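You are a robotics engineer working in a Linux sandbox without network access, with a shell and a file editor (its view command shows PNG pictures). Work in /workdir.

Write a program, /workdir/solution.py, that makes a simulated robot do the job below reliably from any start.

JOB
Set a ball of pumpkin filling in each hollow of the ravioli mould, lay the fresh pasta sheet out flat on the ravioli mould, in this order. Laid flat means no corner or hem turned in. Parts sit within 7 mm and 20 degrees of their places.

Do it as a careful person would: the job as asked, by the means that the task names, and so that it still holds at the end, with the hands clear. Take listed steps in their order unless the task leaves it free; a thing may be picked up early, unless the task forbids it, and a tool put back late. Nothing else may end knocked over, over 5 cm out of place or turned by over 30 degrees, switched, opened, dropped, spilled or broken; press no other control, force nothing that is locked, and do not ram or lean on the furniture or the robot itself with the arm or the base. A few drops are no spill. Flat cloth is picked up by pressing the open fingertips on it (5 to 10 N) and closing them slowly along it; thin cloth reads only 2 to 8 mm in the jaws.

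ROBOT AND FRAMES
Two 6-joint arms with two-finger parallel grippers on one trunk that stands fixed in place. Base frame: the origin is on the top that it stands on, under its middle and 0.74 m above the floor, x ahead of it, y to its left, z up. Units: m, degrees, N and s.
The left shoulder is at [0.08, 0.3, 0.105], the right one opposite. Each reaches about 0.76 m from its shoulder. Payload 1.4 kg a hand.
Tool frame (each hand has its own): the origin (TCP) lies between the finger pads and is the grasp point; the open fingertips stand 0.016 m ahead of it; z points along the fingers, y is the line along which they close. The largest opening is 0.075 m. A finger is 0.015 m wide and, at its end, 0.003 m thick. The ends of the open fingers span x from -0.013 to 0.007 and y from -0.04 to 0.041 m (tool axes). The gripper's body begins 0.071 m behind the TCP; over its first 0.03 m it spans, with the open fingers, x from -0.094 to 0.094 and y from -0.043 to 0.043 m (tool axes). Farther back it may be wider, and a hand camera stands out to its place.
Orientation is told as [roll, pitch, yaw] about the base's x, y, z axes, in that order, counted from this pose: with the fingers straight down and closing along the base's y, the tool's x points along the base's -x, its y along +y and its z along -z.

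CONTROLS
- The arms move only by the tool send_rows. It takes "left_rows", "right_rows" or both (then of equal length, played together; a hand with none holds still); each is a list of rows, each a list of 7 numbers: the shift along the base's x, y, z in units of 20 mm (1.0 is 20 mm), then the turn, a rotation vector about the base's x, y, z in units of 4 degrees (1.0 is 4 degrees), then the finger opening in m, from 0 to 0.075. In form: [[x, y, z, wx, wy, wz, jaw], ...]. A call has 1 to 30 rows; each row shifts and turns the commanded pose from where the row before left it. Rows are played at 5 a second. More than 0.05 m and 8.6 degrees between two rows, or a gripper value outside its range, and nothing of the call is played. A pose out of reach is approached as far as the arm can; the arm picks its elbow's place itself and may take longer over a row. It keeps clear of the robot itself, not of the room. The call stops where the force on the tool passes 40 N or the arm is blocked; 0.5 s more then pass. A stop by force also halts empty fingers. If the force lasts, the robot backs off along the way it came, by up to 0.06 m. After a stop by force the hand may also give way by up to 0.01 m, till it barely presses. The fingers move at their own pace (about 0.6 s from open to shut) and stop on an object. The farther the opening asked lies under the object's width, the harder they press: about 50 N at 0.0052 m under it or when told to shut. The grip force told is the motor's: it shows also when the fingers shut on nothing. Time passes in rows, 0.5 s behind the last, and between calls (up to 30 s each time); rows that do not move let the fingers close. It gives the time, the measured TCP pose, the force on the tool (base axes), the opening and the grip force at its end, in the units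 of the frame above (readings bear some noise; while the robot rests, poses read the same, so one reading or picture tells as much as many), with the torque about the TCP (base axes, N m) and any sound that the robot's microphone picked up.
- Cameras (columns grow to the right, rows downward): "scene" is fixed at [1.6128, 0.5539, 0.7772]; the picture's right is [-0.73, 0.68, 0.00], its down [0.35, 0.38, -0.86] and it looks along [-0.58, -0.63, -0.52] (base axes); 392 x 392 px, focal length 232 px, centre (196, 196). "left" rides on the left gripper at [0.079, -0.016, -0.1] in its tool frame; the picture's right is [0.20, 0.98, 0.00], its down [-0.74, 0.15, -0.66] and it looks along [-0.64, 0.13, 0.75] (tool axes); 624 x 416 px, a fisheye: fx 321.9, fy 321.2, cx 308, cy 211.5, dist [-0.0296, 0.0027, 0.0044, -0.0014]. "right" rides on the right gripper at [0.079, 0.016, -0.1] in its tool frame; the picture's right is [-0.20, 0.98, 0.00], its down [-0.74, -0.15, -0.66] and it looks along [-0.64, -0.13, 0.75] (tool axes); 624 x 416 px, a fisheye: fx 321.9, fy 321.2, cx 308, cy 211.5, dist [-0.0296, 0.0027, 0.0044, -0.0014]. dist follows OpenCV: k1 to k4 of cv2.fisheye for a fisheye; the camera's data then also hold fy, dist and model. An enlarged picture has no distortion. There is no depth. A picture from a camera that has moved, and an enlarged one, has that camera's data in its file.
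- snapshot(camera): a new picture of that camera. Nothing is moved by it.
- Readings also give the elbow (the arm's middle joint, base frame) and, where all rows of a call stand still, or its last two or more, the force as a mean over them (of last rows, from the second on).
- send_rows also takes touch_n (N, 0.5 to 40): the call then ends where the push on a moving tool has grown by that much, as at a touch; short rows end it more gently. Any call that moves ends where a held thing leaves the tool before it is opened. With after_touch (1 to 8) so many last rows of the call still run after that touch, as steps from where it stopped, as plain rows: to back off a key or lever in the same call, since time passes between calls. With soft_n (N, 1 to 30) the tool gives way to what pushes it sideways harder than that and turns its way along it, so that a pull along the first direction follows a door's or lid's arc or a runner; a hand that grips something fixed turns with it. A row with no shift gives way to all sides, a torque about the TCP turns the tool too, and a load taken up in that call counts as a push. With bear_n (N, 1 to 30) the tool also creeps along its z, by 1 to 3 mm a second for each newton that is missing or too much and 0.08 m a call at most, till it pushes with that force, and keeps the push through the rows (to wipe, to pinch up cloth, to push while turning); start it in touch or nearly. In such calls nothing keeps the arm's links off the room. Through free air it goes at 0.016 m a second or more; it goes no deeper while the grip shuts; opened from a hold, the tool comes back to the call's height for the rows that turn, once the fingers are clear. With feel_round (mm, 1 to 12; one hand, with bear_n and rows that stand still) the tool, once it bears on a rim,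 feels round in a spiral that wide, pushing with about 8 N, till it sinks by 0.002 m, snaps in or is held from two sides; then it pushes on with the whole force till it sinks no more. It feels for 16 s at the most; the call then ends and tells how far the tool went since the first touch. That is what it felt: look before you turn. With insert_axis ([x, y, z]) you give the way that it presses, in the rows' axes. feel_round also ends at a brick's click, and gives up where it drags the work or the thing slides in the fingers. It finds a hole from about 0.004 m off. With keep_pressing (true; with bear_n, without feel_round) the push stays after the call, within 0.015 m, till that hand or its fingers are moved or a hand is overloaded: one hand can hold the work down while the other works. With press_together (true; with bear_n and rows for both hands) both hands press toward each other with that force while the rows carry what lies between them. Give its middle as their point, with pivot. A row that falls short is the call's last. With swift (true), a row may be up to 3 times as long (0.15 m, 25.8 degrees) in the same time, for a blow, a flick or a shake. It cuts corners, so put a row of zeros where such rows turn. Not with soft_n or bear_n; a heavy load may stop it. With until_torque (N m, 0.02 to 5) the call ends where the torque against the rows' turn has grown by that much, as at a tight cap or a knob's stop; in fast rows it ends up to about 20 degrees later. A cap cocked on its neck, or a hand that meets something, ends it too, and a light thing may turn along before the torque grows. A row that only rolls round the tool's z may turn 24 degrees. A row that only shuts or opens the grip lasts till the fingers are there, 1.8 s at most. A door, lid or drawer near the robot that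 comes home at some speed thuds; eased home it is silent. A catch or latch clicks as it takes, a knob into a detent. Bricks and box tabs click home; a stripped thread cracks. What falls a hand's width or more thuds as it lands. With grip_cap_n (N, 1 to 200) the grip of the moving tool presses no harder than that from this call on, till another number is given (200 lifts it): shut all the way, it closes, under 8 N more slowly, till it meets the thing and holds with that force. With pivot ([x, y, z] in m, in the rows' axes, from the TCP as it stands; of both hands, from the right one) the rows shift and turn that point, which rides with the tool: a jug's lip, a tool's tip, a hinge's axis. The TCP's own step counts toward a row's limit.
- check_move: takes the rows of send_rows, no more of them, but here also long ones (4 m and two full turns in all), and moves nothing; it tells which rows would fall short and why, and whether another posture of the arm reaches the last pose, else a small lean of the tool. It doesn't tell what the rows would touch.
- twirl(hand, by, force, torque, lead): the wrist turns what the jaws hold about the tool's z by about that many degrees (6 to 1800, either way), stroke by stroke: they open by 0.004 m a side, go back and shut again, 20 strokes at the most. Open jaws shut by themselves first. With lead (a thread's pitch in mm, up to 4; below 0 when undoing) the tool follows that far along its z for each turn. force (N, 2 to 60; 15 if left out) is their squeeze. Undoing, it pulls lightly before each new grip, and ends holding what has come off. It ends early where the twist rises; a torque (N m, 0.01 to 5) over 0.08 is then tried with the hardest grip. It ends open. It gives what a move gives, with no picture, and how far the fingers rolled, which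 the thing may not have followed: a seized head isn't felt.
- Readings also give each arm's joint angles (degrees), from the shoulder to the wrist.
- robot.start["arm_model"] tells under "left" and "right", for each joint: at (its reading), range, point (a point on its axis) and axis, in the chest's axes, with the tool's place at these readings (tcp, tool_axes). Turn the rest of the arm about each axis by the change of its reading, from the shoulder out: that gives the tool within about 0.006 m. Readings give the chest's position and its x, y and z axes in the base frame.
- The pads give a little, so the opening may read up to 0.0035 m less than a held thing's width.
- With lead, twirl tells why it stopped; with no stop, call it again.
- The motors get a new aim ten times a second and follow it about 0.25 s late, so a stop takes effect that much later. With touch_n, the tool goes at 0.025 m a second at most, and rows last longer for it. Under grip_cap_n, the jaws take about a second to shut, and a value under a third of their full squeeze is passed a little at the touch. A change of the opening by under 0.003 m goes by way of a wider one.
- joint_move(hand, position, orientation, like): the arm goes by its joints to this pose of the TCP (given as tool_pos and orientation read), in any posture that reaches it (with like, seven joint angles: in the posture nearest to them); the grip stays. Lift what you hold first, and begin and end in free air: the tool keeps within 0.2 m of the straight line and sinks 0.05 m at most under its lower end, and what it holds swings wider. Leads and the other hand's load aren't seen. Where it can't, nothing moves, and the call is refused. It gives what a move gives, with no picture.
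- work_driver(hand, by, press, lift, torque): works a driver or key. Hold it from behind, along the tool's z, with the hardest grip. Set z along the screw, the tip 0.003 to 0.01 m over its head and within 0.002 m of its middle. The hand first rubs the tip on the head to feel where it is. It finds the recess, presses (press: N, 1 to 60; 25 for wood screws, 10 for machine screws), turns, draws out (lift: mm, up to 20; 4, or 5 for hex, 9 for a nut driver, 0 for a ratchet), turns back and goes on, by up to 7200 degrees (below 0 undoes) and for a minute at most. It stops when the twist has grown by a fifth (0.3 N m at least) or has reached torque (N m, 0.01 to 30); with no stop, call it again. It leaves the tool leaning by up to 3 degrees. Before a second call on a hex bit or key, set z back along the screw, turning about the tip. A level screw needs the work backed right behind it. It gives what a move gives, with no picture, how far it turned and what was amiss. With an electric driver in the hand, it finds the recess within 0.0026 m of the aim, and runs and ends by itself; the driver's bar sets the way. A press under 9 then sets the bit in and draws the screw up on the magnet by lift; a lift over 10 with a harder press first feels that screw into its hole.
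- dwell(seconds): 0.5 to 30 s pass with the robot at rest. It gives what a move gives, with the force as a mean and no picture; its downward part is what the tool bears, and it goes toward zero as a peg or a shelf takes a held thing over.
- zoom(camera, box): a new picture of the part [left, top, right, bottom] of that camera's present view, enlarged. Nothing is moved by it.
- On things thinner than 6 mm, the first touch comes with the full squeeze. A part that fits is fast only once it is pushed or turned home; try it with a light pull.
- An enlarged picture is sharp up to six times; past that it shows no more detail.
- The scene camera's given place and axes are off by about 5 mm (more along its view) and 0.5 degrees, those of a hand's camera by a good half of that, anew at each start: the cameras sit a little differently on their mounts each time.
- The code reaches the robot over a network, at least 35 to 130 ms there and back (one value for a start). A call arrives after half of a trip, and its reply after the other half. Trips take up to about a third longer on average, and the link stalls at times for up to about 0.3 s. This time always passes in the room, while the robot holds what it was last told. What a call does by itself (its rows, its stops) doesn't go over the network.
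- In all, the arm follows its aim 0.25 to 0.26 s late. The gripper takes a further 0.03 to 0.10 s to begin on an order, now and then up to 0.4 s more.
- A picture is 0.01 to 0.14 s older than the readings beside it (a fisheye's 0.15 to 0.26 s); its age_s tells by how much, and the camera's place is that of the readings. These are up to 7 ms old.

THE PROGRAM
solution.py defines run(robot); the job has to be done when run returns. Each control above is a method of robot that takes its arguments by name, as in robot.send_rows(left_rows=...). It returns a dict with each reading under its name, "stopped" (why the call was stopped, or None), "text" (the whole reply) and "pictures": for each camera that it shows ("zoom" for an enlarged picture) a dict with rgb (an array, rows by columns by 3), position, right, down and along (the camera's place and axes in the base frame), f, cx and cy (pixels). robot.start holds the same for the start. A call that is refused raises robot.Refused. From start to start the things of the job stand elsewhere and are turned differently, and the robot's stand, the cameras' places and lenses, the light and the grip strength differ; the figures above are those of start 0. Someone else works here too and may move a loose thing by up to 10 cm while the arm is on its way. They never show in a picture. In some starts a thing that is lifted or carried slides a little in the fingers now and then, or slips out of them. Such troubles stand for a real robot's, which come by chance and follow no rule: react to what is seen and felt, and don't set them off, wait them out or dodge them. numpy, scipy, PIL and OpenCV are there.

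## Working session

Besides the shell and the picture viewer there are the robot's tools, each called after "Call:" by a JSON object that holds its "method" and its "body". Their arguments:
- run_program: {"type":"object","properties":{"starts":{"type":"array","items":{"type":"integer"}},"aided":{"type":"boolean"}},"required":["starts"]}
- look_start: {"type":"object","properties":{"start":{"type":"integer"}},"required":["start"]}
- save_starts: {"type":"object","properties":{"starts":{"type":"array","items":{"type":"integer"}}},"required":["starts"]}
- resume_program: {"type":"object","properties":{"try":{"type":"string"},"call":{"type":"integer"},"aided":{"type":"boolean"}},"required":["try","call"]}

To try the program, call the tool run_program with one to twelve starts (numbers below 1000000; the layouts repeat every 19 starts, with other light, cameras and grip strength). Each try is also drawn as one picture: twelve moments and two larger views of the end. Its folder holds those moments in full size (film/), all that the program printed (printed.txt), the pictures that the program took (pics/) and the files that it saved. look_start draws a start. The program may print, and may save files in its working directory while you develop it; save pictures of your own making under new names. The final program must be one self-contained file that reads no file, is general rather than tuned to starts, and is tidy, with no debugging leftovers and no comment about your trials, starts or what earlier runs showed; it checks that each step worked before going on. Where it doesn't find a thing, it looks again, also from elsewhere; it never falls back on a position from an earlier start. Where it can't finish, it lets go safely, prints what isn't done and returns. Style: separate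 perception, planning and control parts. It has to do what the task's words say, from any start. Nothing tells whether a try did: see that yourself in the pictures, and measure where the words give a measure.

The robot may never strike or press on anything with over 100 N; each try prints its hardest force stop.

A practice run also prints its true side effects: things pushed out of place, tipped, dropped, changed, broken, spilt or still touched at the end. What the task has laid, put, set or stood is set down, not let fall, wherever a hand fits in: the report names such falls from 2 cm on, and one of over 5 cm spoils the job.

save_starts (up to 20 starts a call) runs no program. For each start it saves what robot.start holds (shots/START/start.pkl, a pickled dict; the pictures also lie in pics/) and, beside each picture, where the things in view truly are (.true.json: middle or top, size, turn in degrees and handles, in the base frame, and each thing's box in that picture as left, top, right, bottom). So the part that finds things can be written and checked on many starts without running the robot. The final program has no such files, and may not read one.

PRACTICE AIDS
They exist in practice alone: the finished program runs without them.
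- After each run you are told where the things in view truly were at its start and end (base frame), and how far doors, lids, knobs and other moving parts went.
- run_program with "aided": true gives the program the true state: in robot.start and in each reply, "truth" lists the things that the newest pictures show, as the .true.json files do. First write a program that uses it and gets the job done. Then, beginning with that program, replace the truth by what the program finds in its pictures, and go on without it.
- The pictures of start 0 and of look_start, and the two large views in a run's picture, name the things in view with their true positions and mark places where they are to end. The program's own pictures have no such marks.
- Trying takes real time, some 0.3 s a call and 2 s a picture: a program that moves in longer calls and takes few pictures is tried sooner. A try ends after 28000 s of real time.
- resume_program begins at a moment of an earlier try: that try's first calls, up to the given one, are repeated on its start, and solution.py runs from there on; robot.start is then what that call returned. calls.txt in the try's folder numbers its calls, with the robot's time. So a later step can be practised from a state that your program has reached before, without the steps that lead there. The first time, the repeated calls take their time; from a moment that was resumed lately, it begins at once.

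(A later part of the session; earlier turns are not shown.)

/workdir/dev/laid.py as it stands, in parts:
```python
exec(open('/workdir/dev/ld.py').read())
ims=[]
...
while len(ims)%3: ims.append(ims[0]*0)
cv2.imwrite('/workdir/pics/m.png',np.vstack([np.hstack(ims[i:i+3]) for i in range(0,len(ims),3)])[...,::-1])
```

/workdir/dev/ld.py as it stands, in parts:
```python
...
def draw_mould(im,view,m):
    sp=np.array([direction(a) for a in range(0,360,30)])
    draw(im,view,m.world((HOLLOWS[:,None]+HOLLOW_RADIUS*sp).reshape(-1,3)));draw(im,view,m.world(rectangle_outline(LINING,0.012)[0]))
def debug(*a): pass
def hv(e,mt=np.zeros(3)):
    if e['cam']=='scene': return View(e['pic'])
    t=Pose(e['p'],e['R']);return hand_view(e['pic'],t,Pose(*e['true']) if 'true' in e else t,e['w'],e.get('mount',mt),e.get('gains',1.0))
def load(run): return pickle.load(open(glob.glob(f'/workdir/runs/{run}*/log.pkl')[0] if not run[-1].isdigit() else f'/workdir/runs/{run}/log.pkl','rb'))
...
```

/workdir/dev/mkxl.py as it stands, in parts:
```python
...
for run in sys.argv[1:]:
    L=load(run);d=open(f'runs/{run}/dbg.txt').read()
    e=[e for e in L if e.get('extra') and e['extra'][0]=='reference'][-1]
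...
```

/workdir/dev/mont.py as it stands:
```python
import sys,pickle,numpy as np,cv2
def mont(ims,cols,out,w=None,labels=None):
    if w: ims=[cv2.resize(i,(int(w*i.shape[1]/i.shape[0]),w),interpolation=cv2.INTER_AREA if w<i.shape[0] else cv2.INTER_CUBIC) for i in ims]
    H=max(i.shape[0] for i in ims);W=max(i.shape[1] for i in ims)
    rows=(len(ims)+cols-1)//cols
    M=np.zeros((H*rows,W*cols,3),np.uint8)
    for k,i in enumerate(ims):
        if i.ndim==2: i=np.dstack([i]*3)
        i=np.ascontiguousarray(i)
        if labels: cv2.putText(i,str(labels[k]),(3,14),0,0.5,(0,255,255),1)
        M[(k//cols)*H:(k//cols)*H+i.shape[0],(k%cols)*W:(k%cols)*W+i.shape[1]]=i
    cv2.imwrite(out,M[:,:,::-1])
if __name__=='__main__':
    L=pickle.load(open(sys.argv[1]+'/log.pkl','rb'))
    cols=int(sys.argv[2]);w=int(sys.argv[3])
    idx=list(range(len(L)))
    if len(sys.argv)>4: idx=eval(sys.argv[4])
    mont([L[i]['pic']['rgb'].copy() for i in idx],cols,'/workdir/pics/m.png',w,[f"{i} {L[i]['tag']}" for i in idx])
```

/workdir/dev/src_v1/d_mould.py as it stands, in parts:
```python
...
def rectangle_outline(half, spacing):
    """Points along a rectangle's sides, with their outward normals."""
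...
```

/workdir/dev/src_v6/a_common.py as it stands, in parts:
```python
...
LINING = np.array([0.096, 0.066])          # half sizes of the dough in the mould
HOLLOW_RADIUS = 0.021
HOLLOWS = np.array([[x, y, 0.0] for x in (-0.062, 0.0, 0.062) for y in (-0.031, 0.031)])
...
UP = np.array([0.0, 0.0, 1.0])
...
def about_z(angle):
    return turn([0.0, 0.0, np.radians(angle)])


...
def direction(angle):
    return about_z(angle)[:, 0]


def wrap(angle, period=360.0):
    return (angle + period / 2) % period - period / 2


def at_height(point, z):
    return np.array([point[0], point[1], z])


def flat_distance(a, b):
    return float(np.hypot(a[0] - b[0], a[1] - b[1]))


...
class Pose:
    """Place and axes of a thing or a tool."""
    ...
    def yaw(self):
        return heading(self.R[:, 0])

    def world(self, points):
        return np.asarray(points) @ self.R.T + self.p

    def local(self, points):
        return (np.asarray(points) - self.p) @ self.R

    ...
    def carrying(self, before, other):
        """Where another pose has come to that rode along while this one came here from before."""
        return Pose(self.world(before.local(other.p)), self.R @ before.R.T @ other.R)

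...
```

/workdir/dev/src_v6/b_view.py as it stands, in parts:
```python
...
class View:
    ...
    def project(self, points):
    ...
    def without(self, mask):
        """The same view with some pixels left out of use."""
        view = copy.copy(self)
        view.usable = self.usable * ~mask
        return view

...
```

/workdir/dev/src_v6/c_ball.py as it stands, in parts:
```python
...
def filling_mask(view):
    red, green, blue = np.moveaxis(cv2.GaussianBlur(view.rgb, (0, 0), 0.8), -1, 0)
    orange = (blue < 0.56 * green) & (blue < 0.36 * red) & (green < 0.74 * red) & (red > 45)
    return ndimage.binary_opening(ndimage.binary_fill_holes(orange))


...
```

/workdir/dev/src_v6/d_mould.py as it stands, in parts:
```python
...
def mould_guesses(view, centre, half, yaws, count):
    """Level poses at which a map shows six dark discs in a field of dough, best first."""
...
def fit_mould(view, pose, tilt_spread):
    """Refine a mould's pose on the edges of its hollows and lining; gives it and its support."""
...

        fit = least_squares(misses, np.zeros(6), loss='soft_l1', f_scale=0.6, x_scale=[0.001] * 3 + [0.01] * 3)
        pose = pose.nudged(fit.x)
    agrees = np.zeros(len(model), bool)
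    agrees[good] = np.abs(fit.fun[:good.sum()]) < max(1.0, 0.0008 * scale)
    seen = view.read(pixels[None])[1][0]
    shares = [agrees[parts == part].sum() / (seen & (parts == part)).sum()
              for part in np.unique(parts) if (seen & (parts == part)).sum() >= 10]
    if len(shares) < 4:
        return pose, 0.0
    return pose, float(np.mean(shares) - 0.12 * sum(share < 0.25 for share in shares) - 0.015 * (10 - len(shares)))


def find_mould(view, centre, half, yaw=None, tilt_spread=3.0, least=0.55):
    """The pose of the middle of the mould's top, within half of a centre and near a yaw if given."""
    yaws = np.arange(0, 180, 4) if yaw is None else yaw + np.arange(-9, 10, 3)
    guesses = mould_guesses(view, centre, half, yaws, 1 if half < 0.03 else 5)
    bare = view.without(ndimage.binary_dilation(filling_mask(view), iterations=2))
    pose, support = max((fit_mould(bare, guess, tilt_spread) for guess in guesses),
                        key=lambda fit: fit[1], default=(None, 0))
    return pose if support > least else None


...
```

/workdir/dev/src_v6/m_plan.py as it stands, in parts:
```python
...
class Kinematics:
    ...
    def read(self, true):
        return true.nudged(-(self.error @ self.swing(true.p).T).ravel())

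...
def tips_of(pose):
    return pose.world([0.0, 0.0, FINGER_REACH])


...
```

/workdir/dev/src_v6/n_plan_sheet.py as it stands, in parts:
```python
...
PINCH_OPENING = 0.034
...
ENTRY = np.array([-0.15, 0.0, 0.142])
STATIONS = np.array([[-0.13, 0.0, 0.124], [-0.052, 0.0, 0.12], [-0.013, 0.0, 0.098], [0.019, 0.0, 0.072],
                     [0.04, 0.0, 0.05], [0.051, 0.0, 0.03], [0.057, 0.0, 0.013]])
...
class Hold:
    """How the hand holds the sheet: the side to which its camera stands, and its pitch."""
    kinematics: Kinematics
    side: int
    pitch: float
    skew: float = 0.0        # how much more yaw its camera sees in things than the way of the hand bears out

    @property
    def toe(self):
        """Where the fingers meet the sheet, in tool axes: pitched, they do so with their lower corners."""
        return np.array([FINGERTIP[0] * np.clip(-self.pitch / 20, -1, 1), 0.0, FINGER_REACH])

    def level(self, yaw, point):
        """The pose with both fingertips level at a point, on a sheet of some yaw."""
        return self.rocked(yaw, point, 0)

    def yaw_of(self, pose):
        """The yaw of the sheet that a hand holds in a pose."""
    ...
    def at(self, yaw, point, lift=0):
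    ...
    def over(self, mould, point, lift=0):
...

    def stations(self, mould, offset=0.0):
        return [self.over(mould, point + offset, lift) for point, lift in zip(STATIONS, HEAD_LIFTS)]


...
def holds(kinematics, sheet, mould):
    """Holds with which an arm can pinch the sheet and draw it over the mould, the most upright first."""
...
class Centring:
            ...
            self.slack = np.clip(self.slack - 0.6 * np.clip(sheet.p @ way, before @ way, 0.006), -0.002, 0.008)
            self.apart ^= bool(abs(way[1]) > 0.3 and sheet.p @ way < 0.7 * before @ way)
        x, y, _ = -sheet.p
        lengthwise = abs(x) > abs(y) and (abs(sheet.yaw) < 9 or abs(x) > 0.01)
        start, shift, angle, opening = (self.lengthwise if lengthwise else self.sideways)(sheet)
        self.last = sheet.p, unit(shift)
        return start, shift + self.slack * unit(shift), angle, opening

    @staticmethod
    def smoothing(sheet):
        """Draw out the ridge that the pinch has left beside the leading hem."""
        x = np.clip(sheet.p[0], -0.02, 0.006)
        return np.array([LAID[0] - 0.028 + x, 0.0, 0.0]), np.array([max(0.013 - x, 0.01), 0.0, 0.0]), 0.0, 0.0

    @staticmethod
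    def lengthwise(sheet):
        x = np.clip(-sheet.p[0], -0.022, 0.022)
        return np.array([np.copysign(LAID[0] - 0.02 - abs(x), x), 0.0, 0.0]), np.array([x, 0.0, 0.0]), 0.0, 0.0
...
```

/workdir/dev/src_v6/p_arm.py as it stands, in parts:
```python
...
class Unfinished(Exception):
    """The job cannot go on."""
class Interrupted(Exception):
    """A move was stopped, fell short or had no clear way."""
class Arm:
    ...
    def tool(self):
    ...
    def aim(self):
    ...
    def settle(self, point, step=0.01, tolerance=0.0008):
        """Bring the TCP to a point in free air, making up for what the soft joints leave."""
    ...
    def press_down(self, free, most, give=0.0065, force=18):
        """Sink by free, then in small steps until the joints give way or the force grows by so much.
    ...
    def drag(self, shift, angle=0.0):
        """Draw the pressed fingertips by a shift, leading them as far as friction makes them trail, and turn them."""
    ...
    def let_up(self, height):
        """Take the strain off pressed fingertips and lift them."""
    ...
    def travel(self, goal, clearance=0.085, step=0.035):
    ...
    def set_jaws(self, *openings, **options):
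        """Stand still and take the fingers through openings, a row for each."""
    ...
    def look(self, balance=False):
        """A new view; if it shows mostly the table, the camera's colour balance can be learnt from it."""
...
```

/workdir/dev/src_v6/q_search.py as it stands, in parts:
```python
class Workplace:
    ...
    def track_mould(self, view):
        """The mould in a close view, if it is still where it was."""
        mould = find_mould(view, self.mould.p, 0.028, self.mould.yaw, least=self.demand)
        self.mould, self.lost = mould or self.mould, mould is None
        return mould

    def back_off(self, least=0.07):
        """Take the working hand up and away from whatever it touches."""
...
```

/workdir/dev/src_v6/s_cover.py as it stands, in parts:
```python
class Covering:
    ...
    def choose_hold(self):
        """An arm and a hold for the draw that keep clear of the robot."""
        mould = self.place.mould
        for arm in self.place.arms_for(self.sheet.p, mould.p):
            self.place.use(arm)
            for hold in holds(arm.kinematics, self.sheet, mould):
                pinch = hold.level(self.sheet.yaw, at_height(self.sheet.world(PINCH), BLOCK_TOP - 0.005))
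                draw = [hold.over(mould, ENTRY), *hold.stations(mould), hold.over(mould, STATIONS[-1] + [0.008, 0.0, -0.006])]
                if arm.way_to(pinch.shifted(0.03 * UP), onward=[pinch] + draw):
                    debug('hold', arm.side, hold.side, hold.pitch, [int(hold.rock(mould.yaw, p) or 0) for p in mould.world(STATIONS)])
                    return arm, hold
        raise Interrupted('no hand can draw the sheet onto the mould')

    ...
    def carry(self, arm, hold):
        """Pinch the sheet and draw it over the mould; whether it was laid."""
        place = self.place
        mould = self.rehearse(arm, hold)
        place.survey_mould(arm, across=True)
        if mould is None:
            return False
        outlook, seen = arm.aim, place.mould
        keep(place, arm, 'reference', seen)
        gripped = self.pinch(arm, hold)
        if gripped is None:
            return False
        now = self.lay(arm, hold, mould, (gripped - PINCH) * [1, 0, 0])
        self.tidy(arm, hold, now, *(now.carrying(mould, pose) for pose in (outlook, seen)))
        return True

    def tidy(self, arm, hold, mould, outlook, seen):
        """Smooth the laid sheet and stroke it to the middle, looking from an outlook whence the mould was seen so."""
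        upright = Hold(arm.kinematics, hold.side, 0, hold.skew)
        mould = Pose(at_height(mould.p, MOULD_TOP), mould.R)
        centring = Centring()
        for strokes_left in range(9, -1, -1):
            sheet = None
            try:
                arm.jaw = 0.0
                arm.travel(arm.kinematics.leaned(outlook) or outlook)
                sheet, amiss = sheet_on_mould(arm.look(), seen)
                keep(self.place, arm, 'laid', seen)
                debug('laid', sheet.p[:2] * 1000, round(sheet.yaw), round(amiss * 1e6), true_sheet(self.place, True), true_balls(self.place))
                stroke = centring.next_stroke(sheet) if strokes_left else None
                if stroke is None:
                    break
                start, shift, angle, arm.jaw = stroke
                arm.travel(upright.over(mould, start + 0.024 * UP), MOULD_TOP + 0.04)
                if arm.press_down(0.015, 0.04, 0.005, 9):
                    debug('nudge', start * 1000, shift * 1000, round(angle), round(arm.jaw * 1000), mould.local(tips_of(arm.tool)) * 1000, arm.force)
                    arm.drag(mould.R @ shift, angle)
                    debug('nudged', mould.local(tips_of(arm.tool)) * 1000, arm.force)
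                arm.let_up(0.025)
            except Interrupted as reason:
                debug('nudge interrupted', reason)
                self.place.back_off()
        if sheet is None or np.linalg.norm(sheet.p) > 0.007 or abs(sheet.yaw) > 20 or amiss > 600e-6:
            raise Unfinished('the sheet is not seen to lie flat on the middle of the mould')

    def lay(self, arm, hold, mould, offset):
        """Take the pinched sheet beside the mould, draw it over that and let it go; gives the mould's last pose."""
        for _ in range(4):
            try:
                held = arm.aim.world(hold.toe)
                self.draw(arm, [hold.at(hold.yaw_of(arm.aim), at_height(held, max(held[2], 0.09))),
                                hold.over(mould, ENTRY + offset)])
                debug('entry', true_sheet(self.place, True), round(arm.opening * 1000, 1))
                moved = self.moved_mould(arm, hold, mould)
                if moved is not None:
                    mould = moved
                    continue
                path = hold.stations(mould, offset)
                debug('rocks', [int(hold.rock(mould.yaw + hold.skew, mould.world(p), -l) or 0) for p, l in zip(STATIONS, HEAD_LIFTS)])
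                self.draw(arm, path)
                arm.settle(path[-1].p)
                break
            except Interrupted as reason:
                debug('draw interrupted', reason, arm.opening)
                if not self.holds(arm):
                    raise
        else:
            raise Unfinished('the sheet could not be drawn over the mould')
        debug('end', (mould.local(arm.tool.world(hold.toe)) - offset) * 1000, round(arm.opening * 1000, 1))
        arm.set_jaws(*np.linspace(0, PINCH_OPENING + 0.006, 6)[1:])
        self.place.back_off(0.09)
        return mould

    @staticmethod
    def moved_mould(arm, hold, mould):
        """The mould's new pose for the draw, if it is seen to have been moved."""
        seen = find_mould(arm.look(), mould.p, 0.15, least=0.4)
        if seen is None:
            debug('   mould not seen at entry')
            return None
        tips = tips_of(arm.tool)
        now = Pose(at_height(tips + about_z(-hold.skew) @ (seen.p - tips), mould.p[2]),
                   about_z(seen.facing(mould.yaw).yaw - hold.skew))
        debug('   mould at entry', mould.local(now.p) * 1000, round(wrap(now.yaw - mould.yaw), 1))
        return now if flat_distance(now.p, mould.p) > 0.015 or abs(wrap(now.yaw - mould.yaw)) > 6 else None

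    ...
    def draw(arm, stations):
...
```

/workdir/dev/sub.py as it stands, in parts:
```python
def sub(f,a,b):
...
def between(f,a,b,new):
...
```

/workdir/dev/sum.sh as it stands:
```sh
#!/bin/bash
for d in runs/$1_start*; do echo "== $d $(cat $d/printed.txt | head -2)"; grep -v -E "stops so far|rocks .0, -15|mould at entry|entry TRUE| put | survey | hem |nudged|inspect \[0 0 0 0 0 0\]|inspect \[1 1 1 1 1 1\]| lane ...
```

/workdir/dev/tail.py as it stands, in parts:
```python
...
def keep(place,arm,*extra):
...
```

View /workdir/runs/054_start91/film.png

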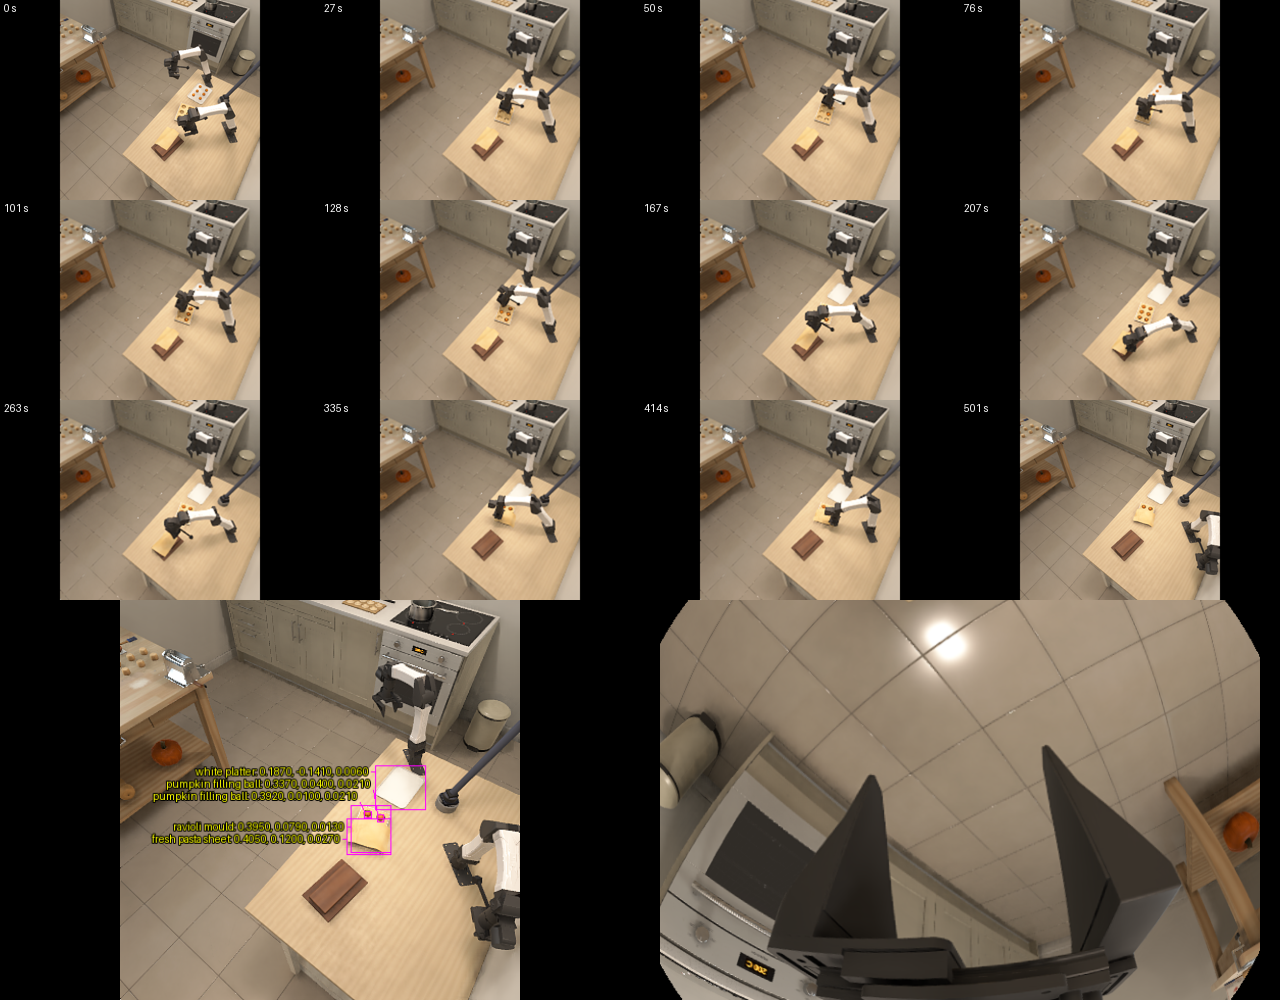

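```bash
cd /workdir && grep -h -E "at entry" runs/047*/dbg.txt runs/053*/dbg.txt runs/054*/dbg.txt | cut -c1-70 | sed -E 's/ +/ /g; s/mould at entry//' | tr '\n' ';'; cat > /tmp/t9.py <<'E'
exec(open('dev/ld.py').read())
import re
ims=[]
for d in sorted(glob.glob('runs/054*'))+['runs/047_start45']:
    txt=open(d+'/dbg.txt').read().split('\n');L=load(d[5:])
    for l in txt:
        if 'at entry' not in l: continue
        c=int(l[1:].split()[0]);i=[k for k,e in enumerate(L) if e['tag'].startswith(f'c{c} ')][0];v=hv(L[i])
        ref=[e for e in L[:i] if e.get('extra') and e['extra'][0]=='reference'][-1];m=Pose(*ref['extra'][1])
        bare=v.without(ndimage.binary_dilation(filling_mask(v), iterations=2))
        fits=[fit_mould(bare,g,3.0) for g in mould_guesses(v,m.p,0.15,np.arange(0,180,4),5)]
        near=[fit_mould(bare,g,3.0) for g in mould_guesses(v,m.p,0.028,m.yaw+np.arange(-9,10,3),1)]
        f=lambda F:' '.join(f"({m.local(p.p)[0]*1e3:.0f},{m.local(p.p)[1]*1e3:.0f},{wrap(p.yaw-m.yaw,180):.0f}):{s:.2f}" for p,s in F)
        print(d[-2:],c,'near',f(near),'| all',f(fits))
        im=np.clip(v.rgb,0,255).astype(np.uint8).copy();draw_mould(im,v,m);cv2.putText(im,d[-2:],(5,30),0,1,(255,0,0),2);ims.append(cv2.resize(im,(390,260)))
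while len(ims)%4: ims.append(ims[0]*0)
cv2.imwrite('pics/m.png',np.vstack([np.hstack(ims[i:i+4]) for i in range(0,len(ims),4)])[...,::-1])
E
echo; python3 /tmp/t9.py
```

```text
[222 225s]  [-3.8 -0.6 0. ] 0.1;[252 300s]  [-9.8 -0.6 0. ] 0.2;[268 312s]  [-3.6 1.5 0. ] -0.4;[209 264s]  [-4.9 0.3 0. ] -0.0;[239 279s]  [-1.1 0.3 0. ] -0.0;[210 247s]  [3.1 1.9 0. ] -0.3;[268 314s] mould not seen at entry;[208 229s]  [-5.5 -3.2 0. ] 1.1;[201 231s]  [-6.1 1.4 0. ] -0.0;[215 253s]  [ 0. -2.7 0. ] 0.1;[222 258s]  [ 0.5 -0. 0. ] -0.1;[263 312s]  [-3.8 -1.2 0. ] -0.1;[263 314s]  [-9.2 -1. 0. ] 0.0;[243 274s]  [ 2.7 -0.1 0. ] 0.2;[265 311s] mould not seen at entry;[218 255s]  [-1.8 -1.9 0. ] 0.3;[228 276s] mould not seen at entry;[233 255s]  [-0.7 5.5 0. ] -0.6;[170 195s]  [-0.1 -0.8 0. ] -0.1;[286 338s] mould not seen at entry;[255 305s]  [-3.3 0.1 0. ] 0.3;[259 272s]  [-3.9 3. 0. ] -0.8;[269 258s]  [-9.2 1.7 0. ] -0.1;[173 195s]  [-4.6 -0.2 0. ] -0.2;[249 282s]  [-11.1 -0.7 0. ] 0.4;[227 230s]  [-5.8 -0.8 0. ] -0.0;[247 280s]  [-3.9 0.5 0. ] -0.2;[225 257s] mould not seen at entry;[236 246s]  [-0.9 -1.6 0. ] 0.1;[281 306s] mould not seen at entry;[260 288s]  [-1.7 3.8 0. ] -0.7;[175 196s]  [ 0.2 -0.3 0. ] -0.2;[245 255s]  [-4.6 -1.5 0. ] -0.0;[268 304s]  [-37. -29.2 0. ] 90.0;[270 311s] mould not seen at entry;[298 275s]  [-10.5 1.6 0. ] 0.0;
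76 173 near (-3,-1,-1):0.61 | all (-4,-1,-1):0.57 (-34,-31,90):0.55 (-65,-0,-1):-0.07 (-33,32,89):-0.15 (24,-32,88):0.00
77 249 near (-7,4,0):0.59 | all (-7,4,0):0.59 (23,-27,-89):-0.77 (-37,-27,-88):-0.61 (-37,34,-90):0.04 (56,4,0):-0.01
78 227 near (-2,2,0):0.56 | all (-2,2,0):0.55 (29,-29,-89):0.17 (56,4,-2):0.00 (-32,-28,-90):0.23 (29,36,-90):0.00
79 247 near (-4,0,-0):0.67 | all (-4,0,-0):0.67 (-1,64,-2):-0.37 (58,-0,-2):0.00 (21,-34,86):0.00 (-34,-29,-90):0.42
82 225 near (2,-2,1):0.00 | all (2,-2,1):0.00 (-4,66,0):0.00 (24,-32,88):0.00 (-31,-33,-88):0.00 (56,-4,-4):0.00
85 236 near (-2,-3,0):0.81 | all (-2,-3,0):0.82 (-63,-3,0):-0.07 (60,-4,-1):-0.24 (30,-33,-90):-0.74 (32,26,90):-0.07
87 281 near (8,9,0):0.00 | all (8,9,0):0.00 (11,72,-1):0.00 (69,11,14):0.00 (-49,8,2):0.00 (35,-24,90):0.00
88 260 near (4,18,-1):0.56 | all (4,17,-1):0.58 (-56,20,-1):-0.20 (-26,-12,89):0.42 (-26,50,89):-0.17 (62,14,-0):0.00
89 175 near (-1,2,-0):0.74 | all (-1,2,-0):0.72 (-31,-28,-90):0.45 (-60,5,0):-0.12 (25,-32,89):0.00 (58,-0,1):0.00
90 245 near (-4,10,0):0.71 | all (-4,10,0):0.70 (-66,10,0):-0.12 (59,10,-1):-0.31 (20,41,-86):-0.90 (25,-20,-89):-0.74
91 268 near (-9,-10,1):0.53 | all (-9,-10,1):0.53 (-7,54,-1):-0.21 (-39,-41,-89):0.69 (16,-48,90):0.00 (-68,-8,1):0.00
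91 270 near (16,-16,2):0.00 | all (-42,-28,86):-0.30 (15,-15,2):0.00 (-12,6,82):0.00 (-42,-19,2):0.00 (10,-45,-18):0.00
94 298 near (-10,-9,-0):0.68 | all (-10,-9,-0):0.68 (-9,53,-1):-0.32 (-70,-2,-3):-0.13 (18,-41,89):0.00 (50,-12,-3):0.00
45 208 near (-8,-16,1):0.75 | all (-37,-45,-89):0.71 (-8,-16,1):0.72 (-68,-11,0):-0.06 (-39,17,-89):-0.33 (-98,-41,-89):-0.23
```

View /workdir/pics/m.png

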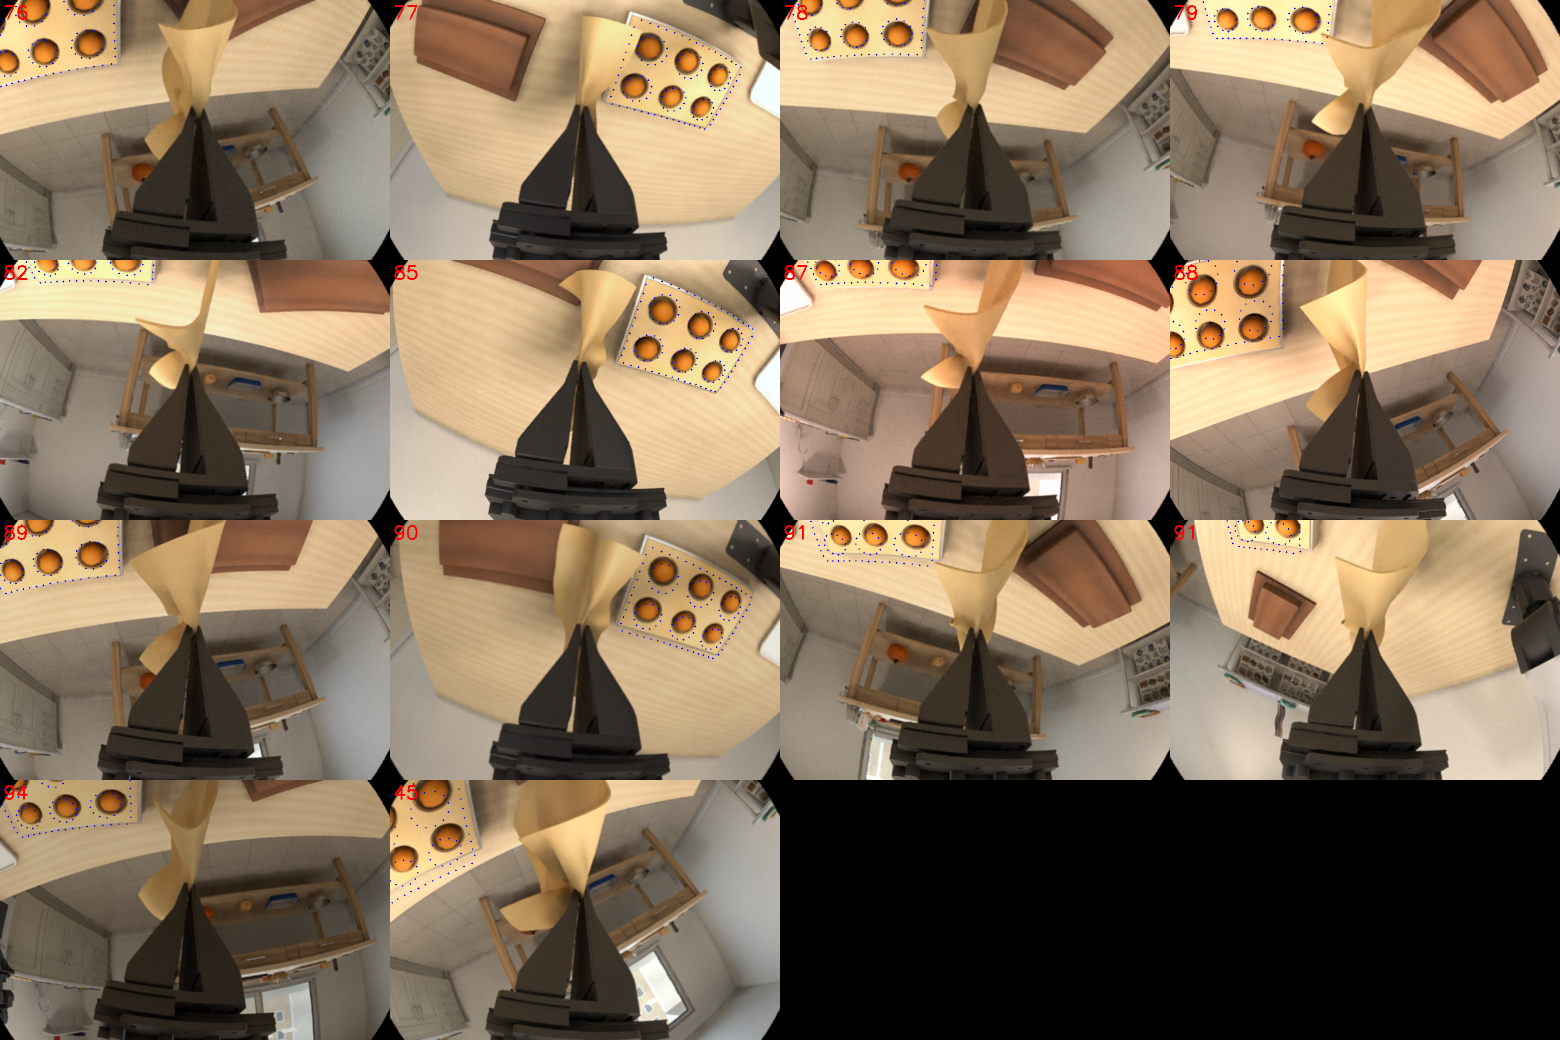

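```bash
cd /workdir && python3 - <<'E'
exec(open('dev/sub.py').read())
sub('src/d_mould.py',"""def find_mould(view, centre, half, yaw=None, tilt_spread=3.0, least=0.55):
    \"\"\"The pose of the middle of the mould's top, within half of a centre and near a yaw if given.\"\"\"
    yaws = np.arange(0, 180, 4) if yaw is None else yaw + np.arange(-9, 10, 3)
""","""def find_mould(view, centre, half, yaw=0.0, turned=90, tilt_spread=3.0, least=0.55):
    \"\"\"The pose of the middle of the mould's top, within half of a centre and turned so far at most from a yaw.\"\"\"
    yaws = yaw + np.arange(-turned, turned + 1, 3 if turned < 10 else 4)
""")
sub('src/q_search.py',"0.028, self.mould.yaw, least=self.demand)","0.028, self.mould.yaw, 9, least=self.demand)")
sub('src/n_plan_sheet.py',"""    def stations(self, mould, offset=0.0):""","""    def lookouts(self, mould):
        \"\"\"Poses near the entry from which the camera has the whole mould in sight; the best first.\"\"\"
        back = np.array([0.0, -self.side, 0.0])
        first = ENTRY + 0.012 * UP + max(0.0, -0.003 * self.pitch) * back
        return [self.over(mould, first + step) for step in (0.0, 0.07 * back + [0.04, 0, 0], [-0.06, 0, 0] - 0.03 * back)]

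    def stations(self, mould, offset=0.0):""")
sub('src/s_cover.py',"""                draw = [hold.over(mould, ENTRY), *hold.stations(mould), hold.over(mould, STATIONS[-1] + [0.008, 0.0, -0.006])]
""","""                draw = [hold.lookouts(mould)[0], hold.over(mould, ENTRY), *hold.stations(mould),
                        hold.over(mould, STATIONS[-1] + [0.008, 0.0, -0.006])]
""")
sub('src/s_cover.py',"""        keep(place, arm, 'reference', seen)
        gripped""","""        keep(place, arm, 'reference', seen)
        arm.travel(hold.lookouts(mould)[0])
        hold.apparent = self.sight_mould(arm, hold, mould) or mould
        debug('   apparent', mould.local(hold.apparent.p) * 1000, round(wrap(hold.apparent.yaw - mould.yaw), 1))
        gripped""")
between('src/s_cover.py',"    def lay(self, arm, hold, mould, offset):","    @staticmethod\n    def holds(arm):","""    def lay(self, arm, hold, mould, offset):
        \"\"\"Take the pinched sheet beside the mould, draw it over that and let it go; gives the mould's last pose.\"\"\"
        rehearsed = mould
        for _ in range(5):
            try:
                held = arm.aim.world(hold.toe)
                self.draw(arm, [hold.at(hold.yaw_of(arm.aim), at_height(held, max(held[2], 0.09)))])
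                now = self.watch_mould(arm, hold, mould).carrying(hold.apparent, rehearsed)
                debug('   mould at entry', mould.local(now.p) * 1000, round(wrap(now.yaw - mould.yaw), 1), round(arm.opening * 1000, 1))
                if flat_distance(now.p, mould.p) > (0.012 if mould is rehearsed else 0.006) or abs(wrap(now.yaw - mould.yaw)) > 5:
                    mould = now
                    continue
                path = hold.stations(mould, offset)
                self.draw(arm, [hold.over(mould, ENTRY + offset + z * UP) for z in (0.012, 0.0)] + path)
                arm.settle(path[-1].p)
                break
            except Interrupted as reason:
                debug('draw interrupted', reason, arm.opening)
                if not self.holds(arm):
                    raise
        else:
            raise Unfinished('the sheet could not be drawn over the mould')
        debug('end', (mould.local(arm.tool.world(hold.toe)) - offset) * 1000, round(arm.opening * 1000, 1))
        arm.set_jaws(*np.linspace(0, PINCH_OPENING + 0.006, 6)[1:])
        self.place.back_off(0.09)
        return mould

    def watch_mould(self, arm, hold, mould):
        \"\"\"Carry the sheet to where the mould comes into sight; gives the pose that it appears to have.\"\"\"
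        for pose in hold.lookouts(mould):
            self.draw(arm, [pose])
            apparent = self.sight_mould(arm, hold, mould)
            if apparent is not None:
                return apparent
            debug('   mould not seen at entry')
        raise Interrupted('the mould is not in sight')

    @staticmethod
    def sight_mould(arm, hold, mould):
        \"\"\"The pose in which a mould near its last one appears from a lookout, or None.\"\"\"
        seen = find_mould(arm.look(), mould.p, 0.15, mould.yaw, 44, least=0.4)
        if seen is None:
            return None
        tips = tips_of(arm.tool)
        return Pose(at_height(tips + about_z(-hold.skew) @ (seen.p - tips), mould.p[2]), about_z(seen.yaw - hold.skew))

""")
sub('src/n_plan_sheet.py',"""    skew: float = 0.0        # how much more yaw its camera sees in things than the way of the hand bears out
""","""    skew: float = 0.0        # how much more yaw its camera sees in things than the way of the hand bears out
    apparent: Pose = None    # how the mould appeared from the lookout before the sheet was fetched
""")
sub('src/s_cover.py',"""                if arm.press_down(0.015, 0.04, 0.005, 9):
                    debug('nudge', start * 1000, shift * 1000, round(angle), round(arm.jaw * 1000), mould.local(tips_of(arm.tool)) * 1000, arm.force)
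                    arm.drag(mould.R @ shift, angle)
                    debug('nudged', mould.local(tips_of(arm.tool)) * 1000, arm.force)
                arm.let_up(0.025)
""","""                if not arm.press_down(0.015, 0.04, 0.005, 9):
                    raise Unfinished('the mould is not felt under the sheet')
                debug('nudge', start * 1000, shift * 1000, round(angle), round(arm.jaw * 1000), mould.local(tips_of(arm.tool)) * 1000, arm.force)
                arm.drag(mould.R @ shift, angle)
                debug('nudged', mould.local(tips_of(arm.tool)) * 1000, arm.force)
                arm.let_up(0.025)
""")
E
grep -n "find_mould(" src/*.py | cut -c1-170; grep -h "bears" runs/05[34]*/dbg.txt | awk '{print ($4<2.5)?"miss":"ok"}' | sort | uniq -c; cat dev/xs.py; for s in 82 87 91; do grep -E "sheet |hold" runs/054_start$s/dbg.txt | cut -c1-80; done
```

```text
src/d_mould.py:71:def find_mould(view, centre, half, yaw=0.0, turned=90, tilt_spread=3.0, least=0.55):
src/q_search.py:83:            return find_mould(view, np.array([0.35, 0.0, 0.0]), 0.6, tilt_spread=3.0 if view.fisheye else 0.7)
src/q_search.py:94:            found = None if view is None else find_mould(view, self.mould.p, 0.15)
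src/q_search.py:110:        mould = find_mould(view, self.mould.p, 0.028, self.mould.yaw, 9, least=self.demand)
src/s_cover.py:206:        seen = find_mould(arm.look(), mould.p, 0.15, mould.yaw, 44, least=0.4)
      8 miss
    105 ok
def experiment(robot):
    place=Workplace(robot)
    place.search_mould()
    arm=place.arms[0];arm.jaw=FULL_OPENING
    place.survey_mould(arm)
    try: Covering(place).run()
    except (Unfinished, Interrupted) as reason: print('Not done:', reason)
    place.withdraw()
[139 139s] sheet [597.8 287.1] -138.2 footing -22 
[159 169s] sheet [628.7 316.6] -148.4 footing 2 
[176 195s] sheet [637.1 320.2] -142.5 footing 17 
[177 195s] hold left 1 -33 [0, 0, 0, 0, 0, 0, 0]
[186 207s] sheet [637.1 317.7] -142.7 footing 17 
[187 207s] hold left 1 -33 [0, 0, 0, 0, 0, 0, 0]
[196 220s] sheet [636.9 318.5] -142.3 footing 17 
[197 220s] hold left 1 -33 [0, 0, 0, 0, 0, 0, 0]
[198 187s] sheet [598.9 291.1] -136.6 footing -12 
[218 217s] sheet [627.6 305.9] -134.5 footing 7 
[239 248s] sheet [629.4 317.3] -136.3 footing 17 
[240 248s] hold left 1 -30 [0, 0, 0, 0, 0, 0, 0]
[249 261s] sheet [628.1 319.2] -134.2 footing 16 
[250 261s] hold left 1 -30 [0, 0, 0, 0, 0, 0, 0]
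[171 167s] sheet [600.4 281.1] -140.9 footing -17 
[190 196s] sheet [634.2 310. ] -134.7 footing -9 
[207 223s] sheet [627.7 333. ] -138.2 footing 16 
[208 223s] hold left 1 -24 [0, 0, 0, 0, 0, 0, 0]
[239 263s] sheet [625.4 330.9] -138.4 footing 13 
[240 263s] hold left 1 -24 [0, 0, 0, 0, 0, 0, 0]
```

```bash
cd /workdir && dev/sum.sh 054 110 | grep -E "==|hold|pinched|rock |interrupted|not seen|lost|failed|stance|crowded|jam|! " | sed -E 's/\[0, 0, 0, 0, 0, 0, 0\]//' | tr '\n' ';' | sed 's/==/\n==/g'; echo; grep -E "lane|rehears" runs/054_start82/dbg.txt runs/054_start87/dbg.txt
```

```text
== runs/054_start76 ;[147 154s] hold left 1 -15 [12, 0, 0, 0, 0, 0, 0];[171 190s] pinched 3.4;
== runs/054_start77 ;[223 236s] hold left -1 0 ;[247 276s] pinched 3.1;[262 305s] ! ["left hand out of reach, approached as far as the arm can: row 2 (row 2: the arm would meet the ;[262 305s] nudge interrupted out of reach;
== runs/054_start78 ;[95 94s] ! ["left hand out of reach, approached as far as the arm can: row 2 (row 2: the arm would meet the ro;[95 94s] interrupted out of reach;[200 191s] hold left 1 -15 ;[225 226s] pinched 3.0;
== runs/054_start79 ;[12 12s] take failed left [209.4 -33.4 18. ] pitch 0 50.0;[149 149s] take failed left [ 165.9 -178.4 18. ] pitch -16 50.0;[221 242s] hold left 1 -21 ;[243 271s] ! ['stopped in row 7 (left hand): the held thing left the tool; ;[245 274s] pinched 2.2;
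== runs/054_start82 ;[90 90s] take failed left [ 220.8 -149.1 23.2] pitch -20 49.9;[177 195s] hold left 1 -33 ;[180 200s] rehearsal: mould not seen [-0.1 0. 0. ];[187 207s] hold left 1 -33 ;[190 213s] rehearsal: mould not seen [-0.1 0. 0. ];[197 220s] hold left 1 -33 ;[221 249s] ! ['stopped in row 7 (left hand): the held thing left the tool; ;[223 252s] pinched 2.2;[225 257s] mould not seen at entry;
== runs/054_start85 ;[208 202s] hold left -1 0 [4, 4, 0, 0, 0, 0, 0];[232 233s] ! ['stopped in row 2 (left hand): the held thing left the tool; ;[234 240s] pinched 3.1;
== runs/054_start87 ;[27 28s] mould lost;[140 128s] take failed left [ 68.2 -154.7 18. ] pitch -20 50.2;[240 248s] hold left 1 -30 ;[243 254s] rehearsal: mould not seen [-0.1 0. 0. ];[250 261s] hold left 1 -30 ;[279 300s] pinched 2.0;[281 306s] mould not seen at entry;
== runs/054_start88 ;[41 40s] take failed left [305.5 43.5 39.5] pitch 0 50.0;[103 101s] take failed left [297. 29.9 49.3] pitch -4 49.6;[232 243s] hold left 1 -6 [16, 12, 0, 0, 0, 0, 0];[258 282s] pinched 3.0;
== runs/054_start89 ;[12 12s] take failed left [206.2 -70.1 18. ] pitch -4 50.1;[148 155s] hold left 1 -18 [8, 0, 0, 0, 0, 0, 0];[173 191s] pinched 3.0;
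== runs/054_start90 ;[98 77s] mould lost;[218 212s] hold left -1 0 ;[243 250s] pinched 3.2;
== runs/054_start91 Not done: the sheet is not seen to lie flat on the middle of the mould;[208 223s] hold left 1 -24 ;[234 257s] pinched 0.0;[239 263s] rock 3.0;[240 263s] hold left 1 -24 ;[266 298s] pinched 3.1;[270 311s] mould not seen at entry;
== runs/054_start94 ;[73 69s] interrupted no clear way;[154 105s] interrupted no clear way;[274 235s] hold left 1 -24 [8, 0, 0, 0, 0, 0, 0];[296 270s] pinched 2.2;
runs/054_start82/dbg.txt:[180 200s] rehearsal: mould not seen [-0.1  0.   0. ]
runs/054_start82/dbg.txt:[190 213s] rehearsal: mould not seen [-0.1  0.   0. ]
runs/054_start82/dbg.txt:[203 228s] lane [401.7 102.2  23. ] -138.4 skew -0.8 [ 3.8 -0.  -1.2]
runs/054_start87/dbg.txt:[243 254s] rehearsal: mould not seen [-0.1  0.   0. ]
runs/054_start87/dbg.txt:[257 272s] lane [377.3  92.4  20.1] -147.5 skew 1.5 [5.6 0.3 0.3]
```

```bash
cd /workdir && cat > /tmp/t10.py <<'E'
exec(open('dev/ld.py').read())
ims=[]
for d in sorted(glob.glob('runs/054*'))+sorted(glob.glob('runs/053*')):
    txt=open(d+'/dbg.txt').read().split('\n');L=load(d[5:]);tags=[int(e['tag'].split()[0][1:]) for e in L];pitch=None
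    for l in txt:
        if '] hold ' in l: pitch=l.split()[5]
        if '] survey ' in l: w=l.replace('[',' ').replace(']',' ').split();m=Pose(np.array([float(w[4]),float(w[5]),26])/1000,about_z(float(w[7])))
        if 'rehearsal' not in l and ' lane ' not in l: continue
        c=int(l[1:].split()[0]);i=tags.index(c);out=[]
        for e in (L[i:i+1] if 'rehearsal' in l else L[i-1:i+1]):
            v=hv(e);bare=v.without(ndimage.binary_dilation(filling_mask(v), iterations=2))
            near=[fit_mould(bare,g,3.0) for g in mould_guesses(v,m.p,0.028,m.yaw+np.arange(-9,10,3),1)]
            out.append(' '.join(f"{s:.2f}" for p,s in near) or 'noguess')
            if int(pitch)<=-30 and len(ims)<9:
                im=np.clip(v.rgb,0,255).astype(np.uint8).copy()
                if near: draw_mould(im,v,near[0][0])
                cv2.putText(im,f'{d[-2:]} {out[-1]}',(5,400),0,1,(255,0,0),2);ims.append(cv2.resize(im,(510,340)))
        print(d[-2:],pitch,*out,end=' | ')
while len(ims)%3: ims.append(ims[0]*0)
cv2.imwrite('pics/m.png',np.vstack([np.hstack(ims[i:i+3]) for i in range(0,len(ims),3)])[...,::-1])
E
python3 /tmp/t10.py; echo; sed -n '66,76p' runs/054_start94/calls.txt | cut -c1-150; grep -E "^\[(7[0-9]|9[0-9]) " runs/054_start78/dbg.txt | cut -c1-330
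```

```text
76 -15 0.85 0.92 | 77 0 0.85 0.72 | 78 -15 0.85 0.85 | 79 -21 0.81 0.92 | 82 -33 0.56 | 82 -33 0.43 | 82 -33 0.43 0.64 | 85 0 0.86 0.75 | 87 -30 0.37 | 87 -30 0.38 0.50 | 88 -6 0.81 0.90 | 89 -18 0.83 0.90 | 90 0 0.89 0.86 | 91 -24 0.87 0.79 | 91 -24 0.85 0.84 | 94 -24 0.88 0.89 | 58 0 0.87 0.88 | 62 -24 0.85 0.92 | 63 -33 0.86 0.78 | 67 -18 0.87 0.77 | 68 -30 0.85 0.64 | 69 -9 0.88 0.86 | 70 -18 0.86 0.90 | 72 -24 0.77 0.63 | 72 -21 0.48 0.72 | 73 -21 0.87 0.91 | 74 -3 0.77 0.80 | 75 -21 0.84 0.76 | 
66 62.5 s snapshot
67 64.0 s send_rows
68 65.0 s send_rows
69 65.1 s check_move
70 65.2 s check_move
71 65.3 s check_move
72 68.9 s send_rows
73 68.9 s snapshot
74 70.3 s send_rows
75 70.5 s check_move
76 70.6 s check_move
[95 94s] ! ["left hand out of reach, approached as far as the arm can: row 2 (row 2: the arm would meet the robot's body; short by 0.006 m and 0.0 degrees)"] [0.098, -0.1612, 0.049] [85.0, 47.1, 0.0, 54.7, 68.5, 89.6, 1.7]
[95 94s] interrupted out of reach
```

View /workdir/pics/m.png

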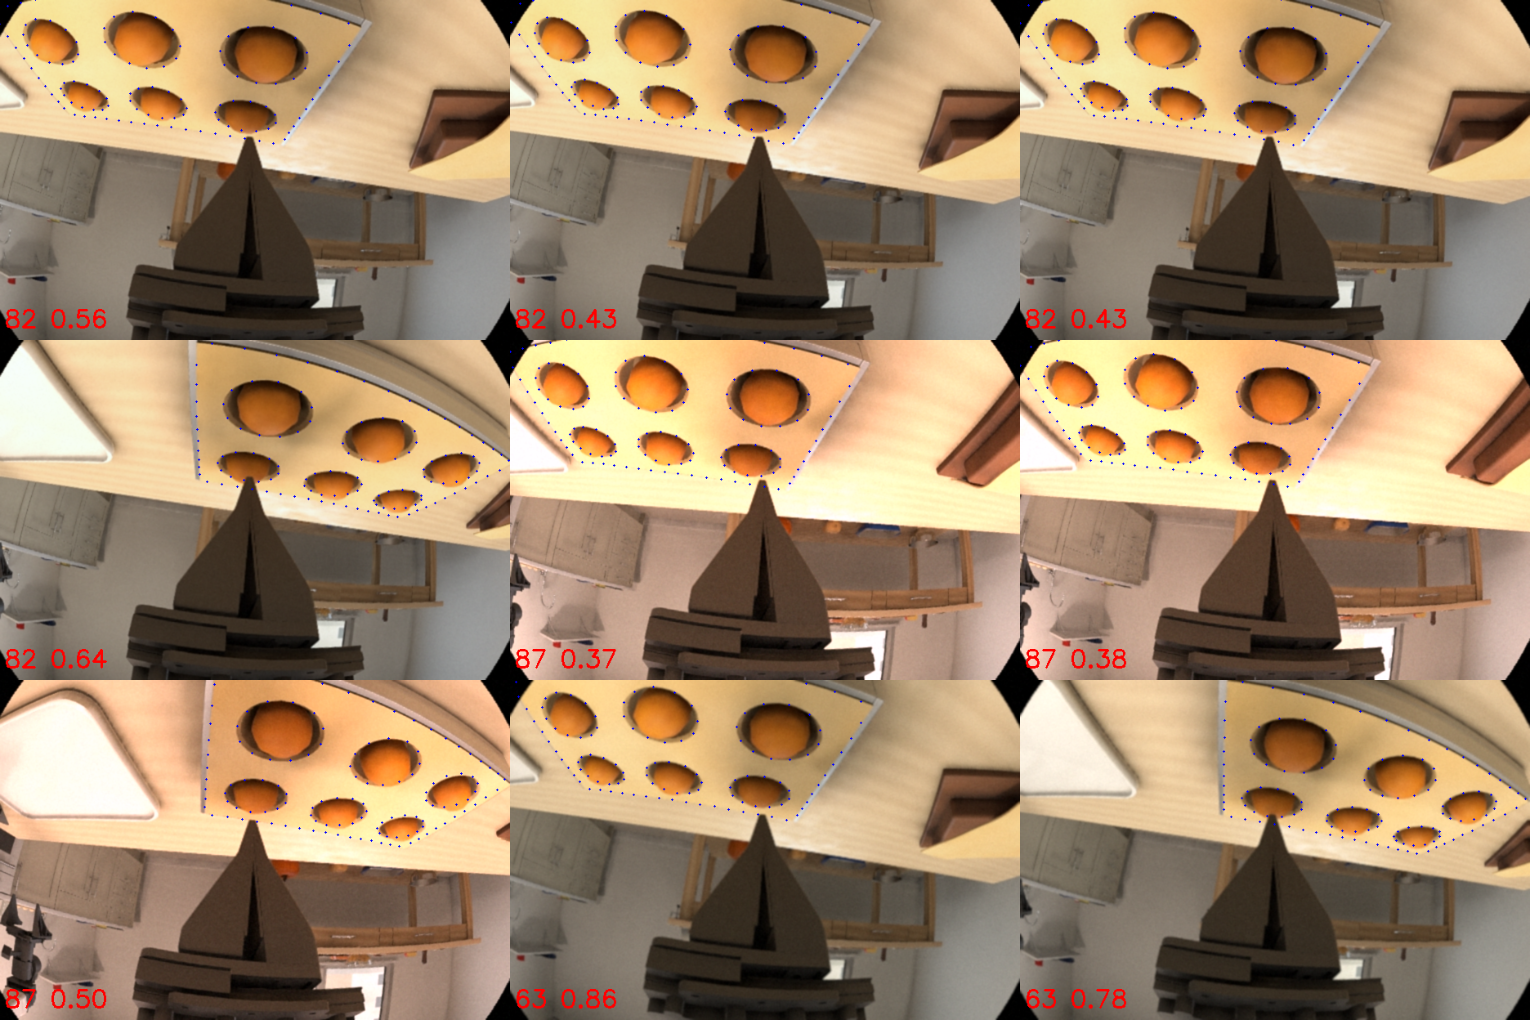

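```bash
cd /workdir && cat > /tmp/t11.py <<'E'
src=open('/workdir/dev/ld.py').read()
exec(src)
code=open('/workdir/src/d_mould.py').read().replace("    if len(shares) < 4:","    print('   ',[(int(part),int((seen & (parts == part)).sum()),int((good&(parts==part)).sum()),int(agrees[parts==part].sum())) for part in np.unique(parts)])\n    if len(shares) < 4:")
exec(code)
for run,c,m in (('054_start87',243,(377,88,-146)),('054_start82',190,(398,98,-139))):
    L=load(run);e=[e for e in L if e['tag'].startswith(f'c{c} ')][0];v=hv(e);m=Pose(np.array([m[0],m[1],26])/1000,about_z(m[2]))
    bare=v.without(ndimage.binary_dilation(filling_mask(v), iterations=2))
    p,s=fit_mould(bare,mould_guesses(v,m.p,0.028,m.yaw+np.arange(-9,10,3),1)[0],3.0);print(s)
    im=cv2.resize(np.clip(v.rgb,0,255).astype(np.uint8)[:200,:460],None,fx=3,fy=3,interpolation=cv2.INTER_CUBIC)
    sp=np.array([direction(a) for a in range(0,360,12)])
    for u,w in v.project(p.world(np.vstack([(HOLLOWS[:,None]+HOLLOW_RADIUS*sp).reshape(-1,3),rectangle_outline(LINING,0.006)[0]]))): cv2.circle(im,(int(u*3+1),int(w*3+1)),1,(0,0,255),-1)
    if c==243: cv2.imwrite('pics/m.png',im[...,::-1])
E
python3 /tmp/t11.py
```

```text
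    [(0, 24, 21, 21), (1, 15, 13, 13), (2, 20, 17, 16), (3, 17, 12, 11), (4, 18, 13, 10), (5, 14, 10, 9), (6, 9, 8, 8), (7, 20, 20, 20), (9, 17, 2, 2), (10, 25, 5, 5)]
0.3788650274924785
    [(0, 28, 27, 25), (1, 15, 13, 13), (2, 18, 18, 16), (3, 17, 12, 11), (4, 16, 14, 12), (5, 15, 12, 12), (6, 5, 5, 5), (7, 20, 20, 20), (9, 16, 3, 3), (10, 26, 2, 2)]
0.4238771776516874
```

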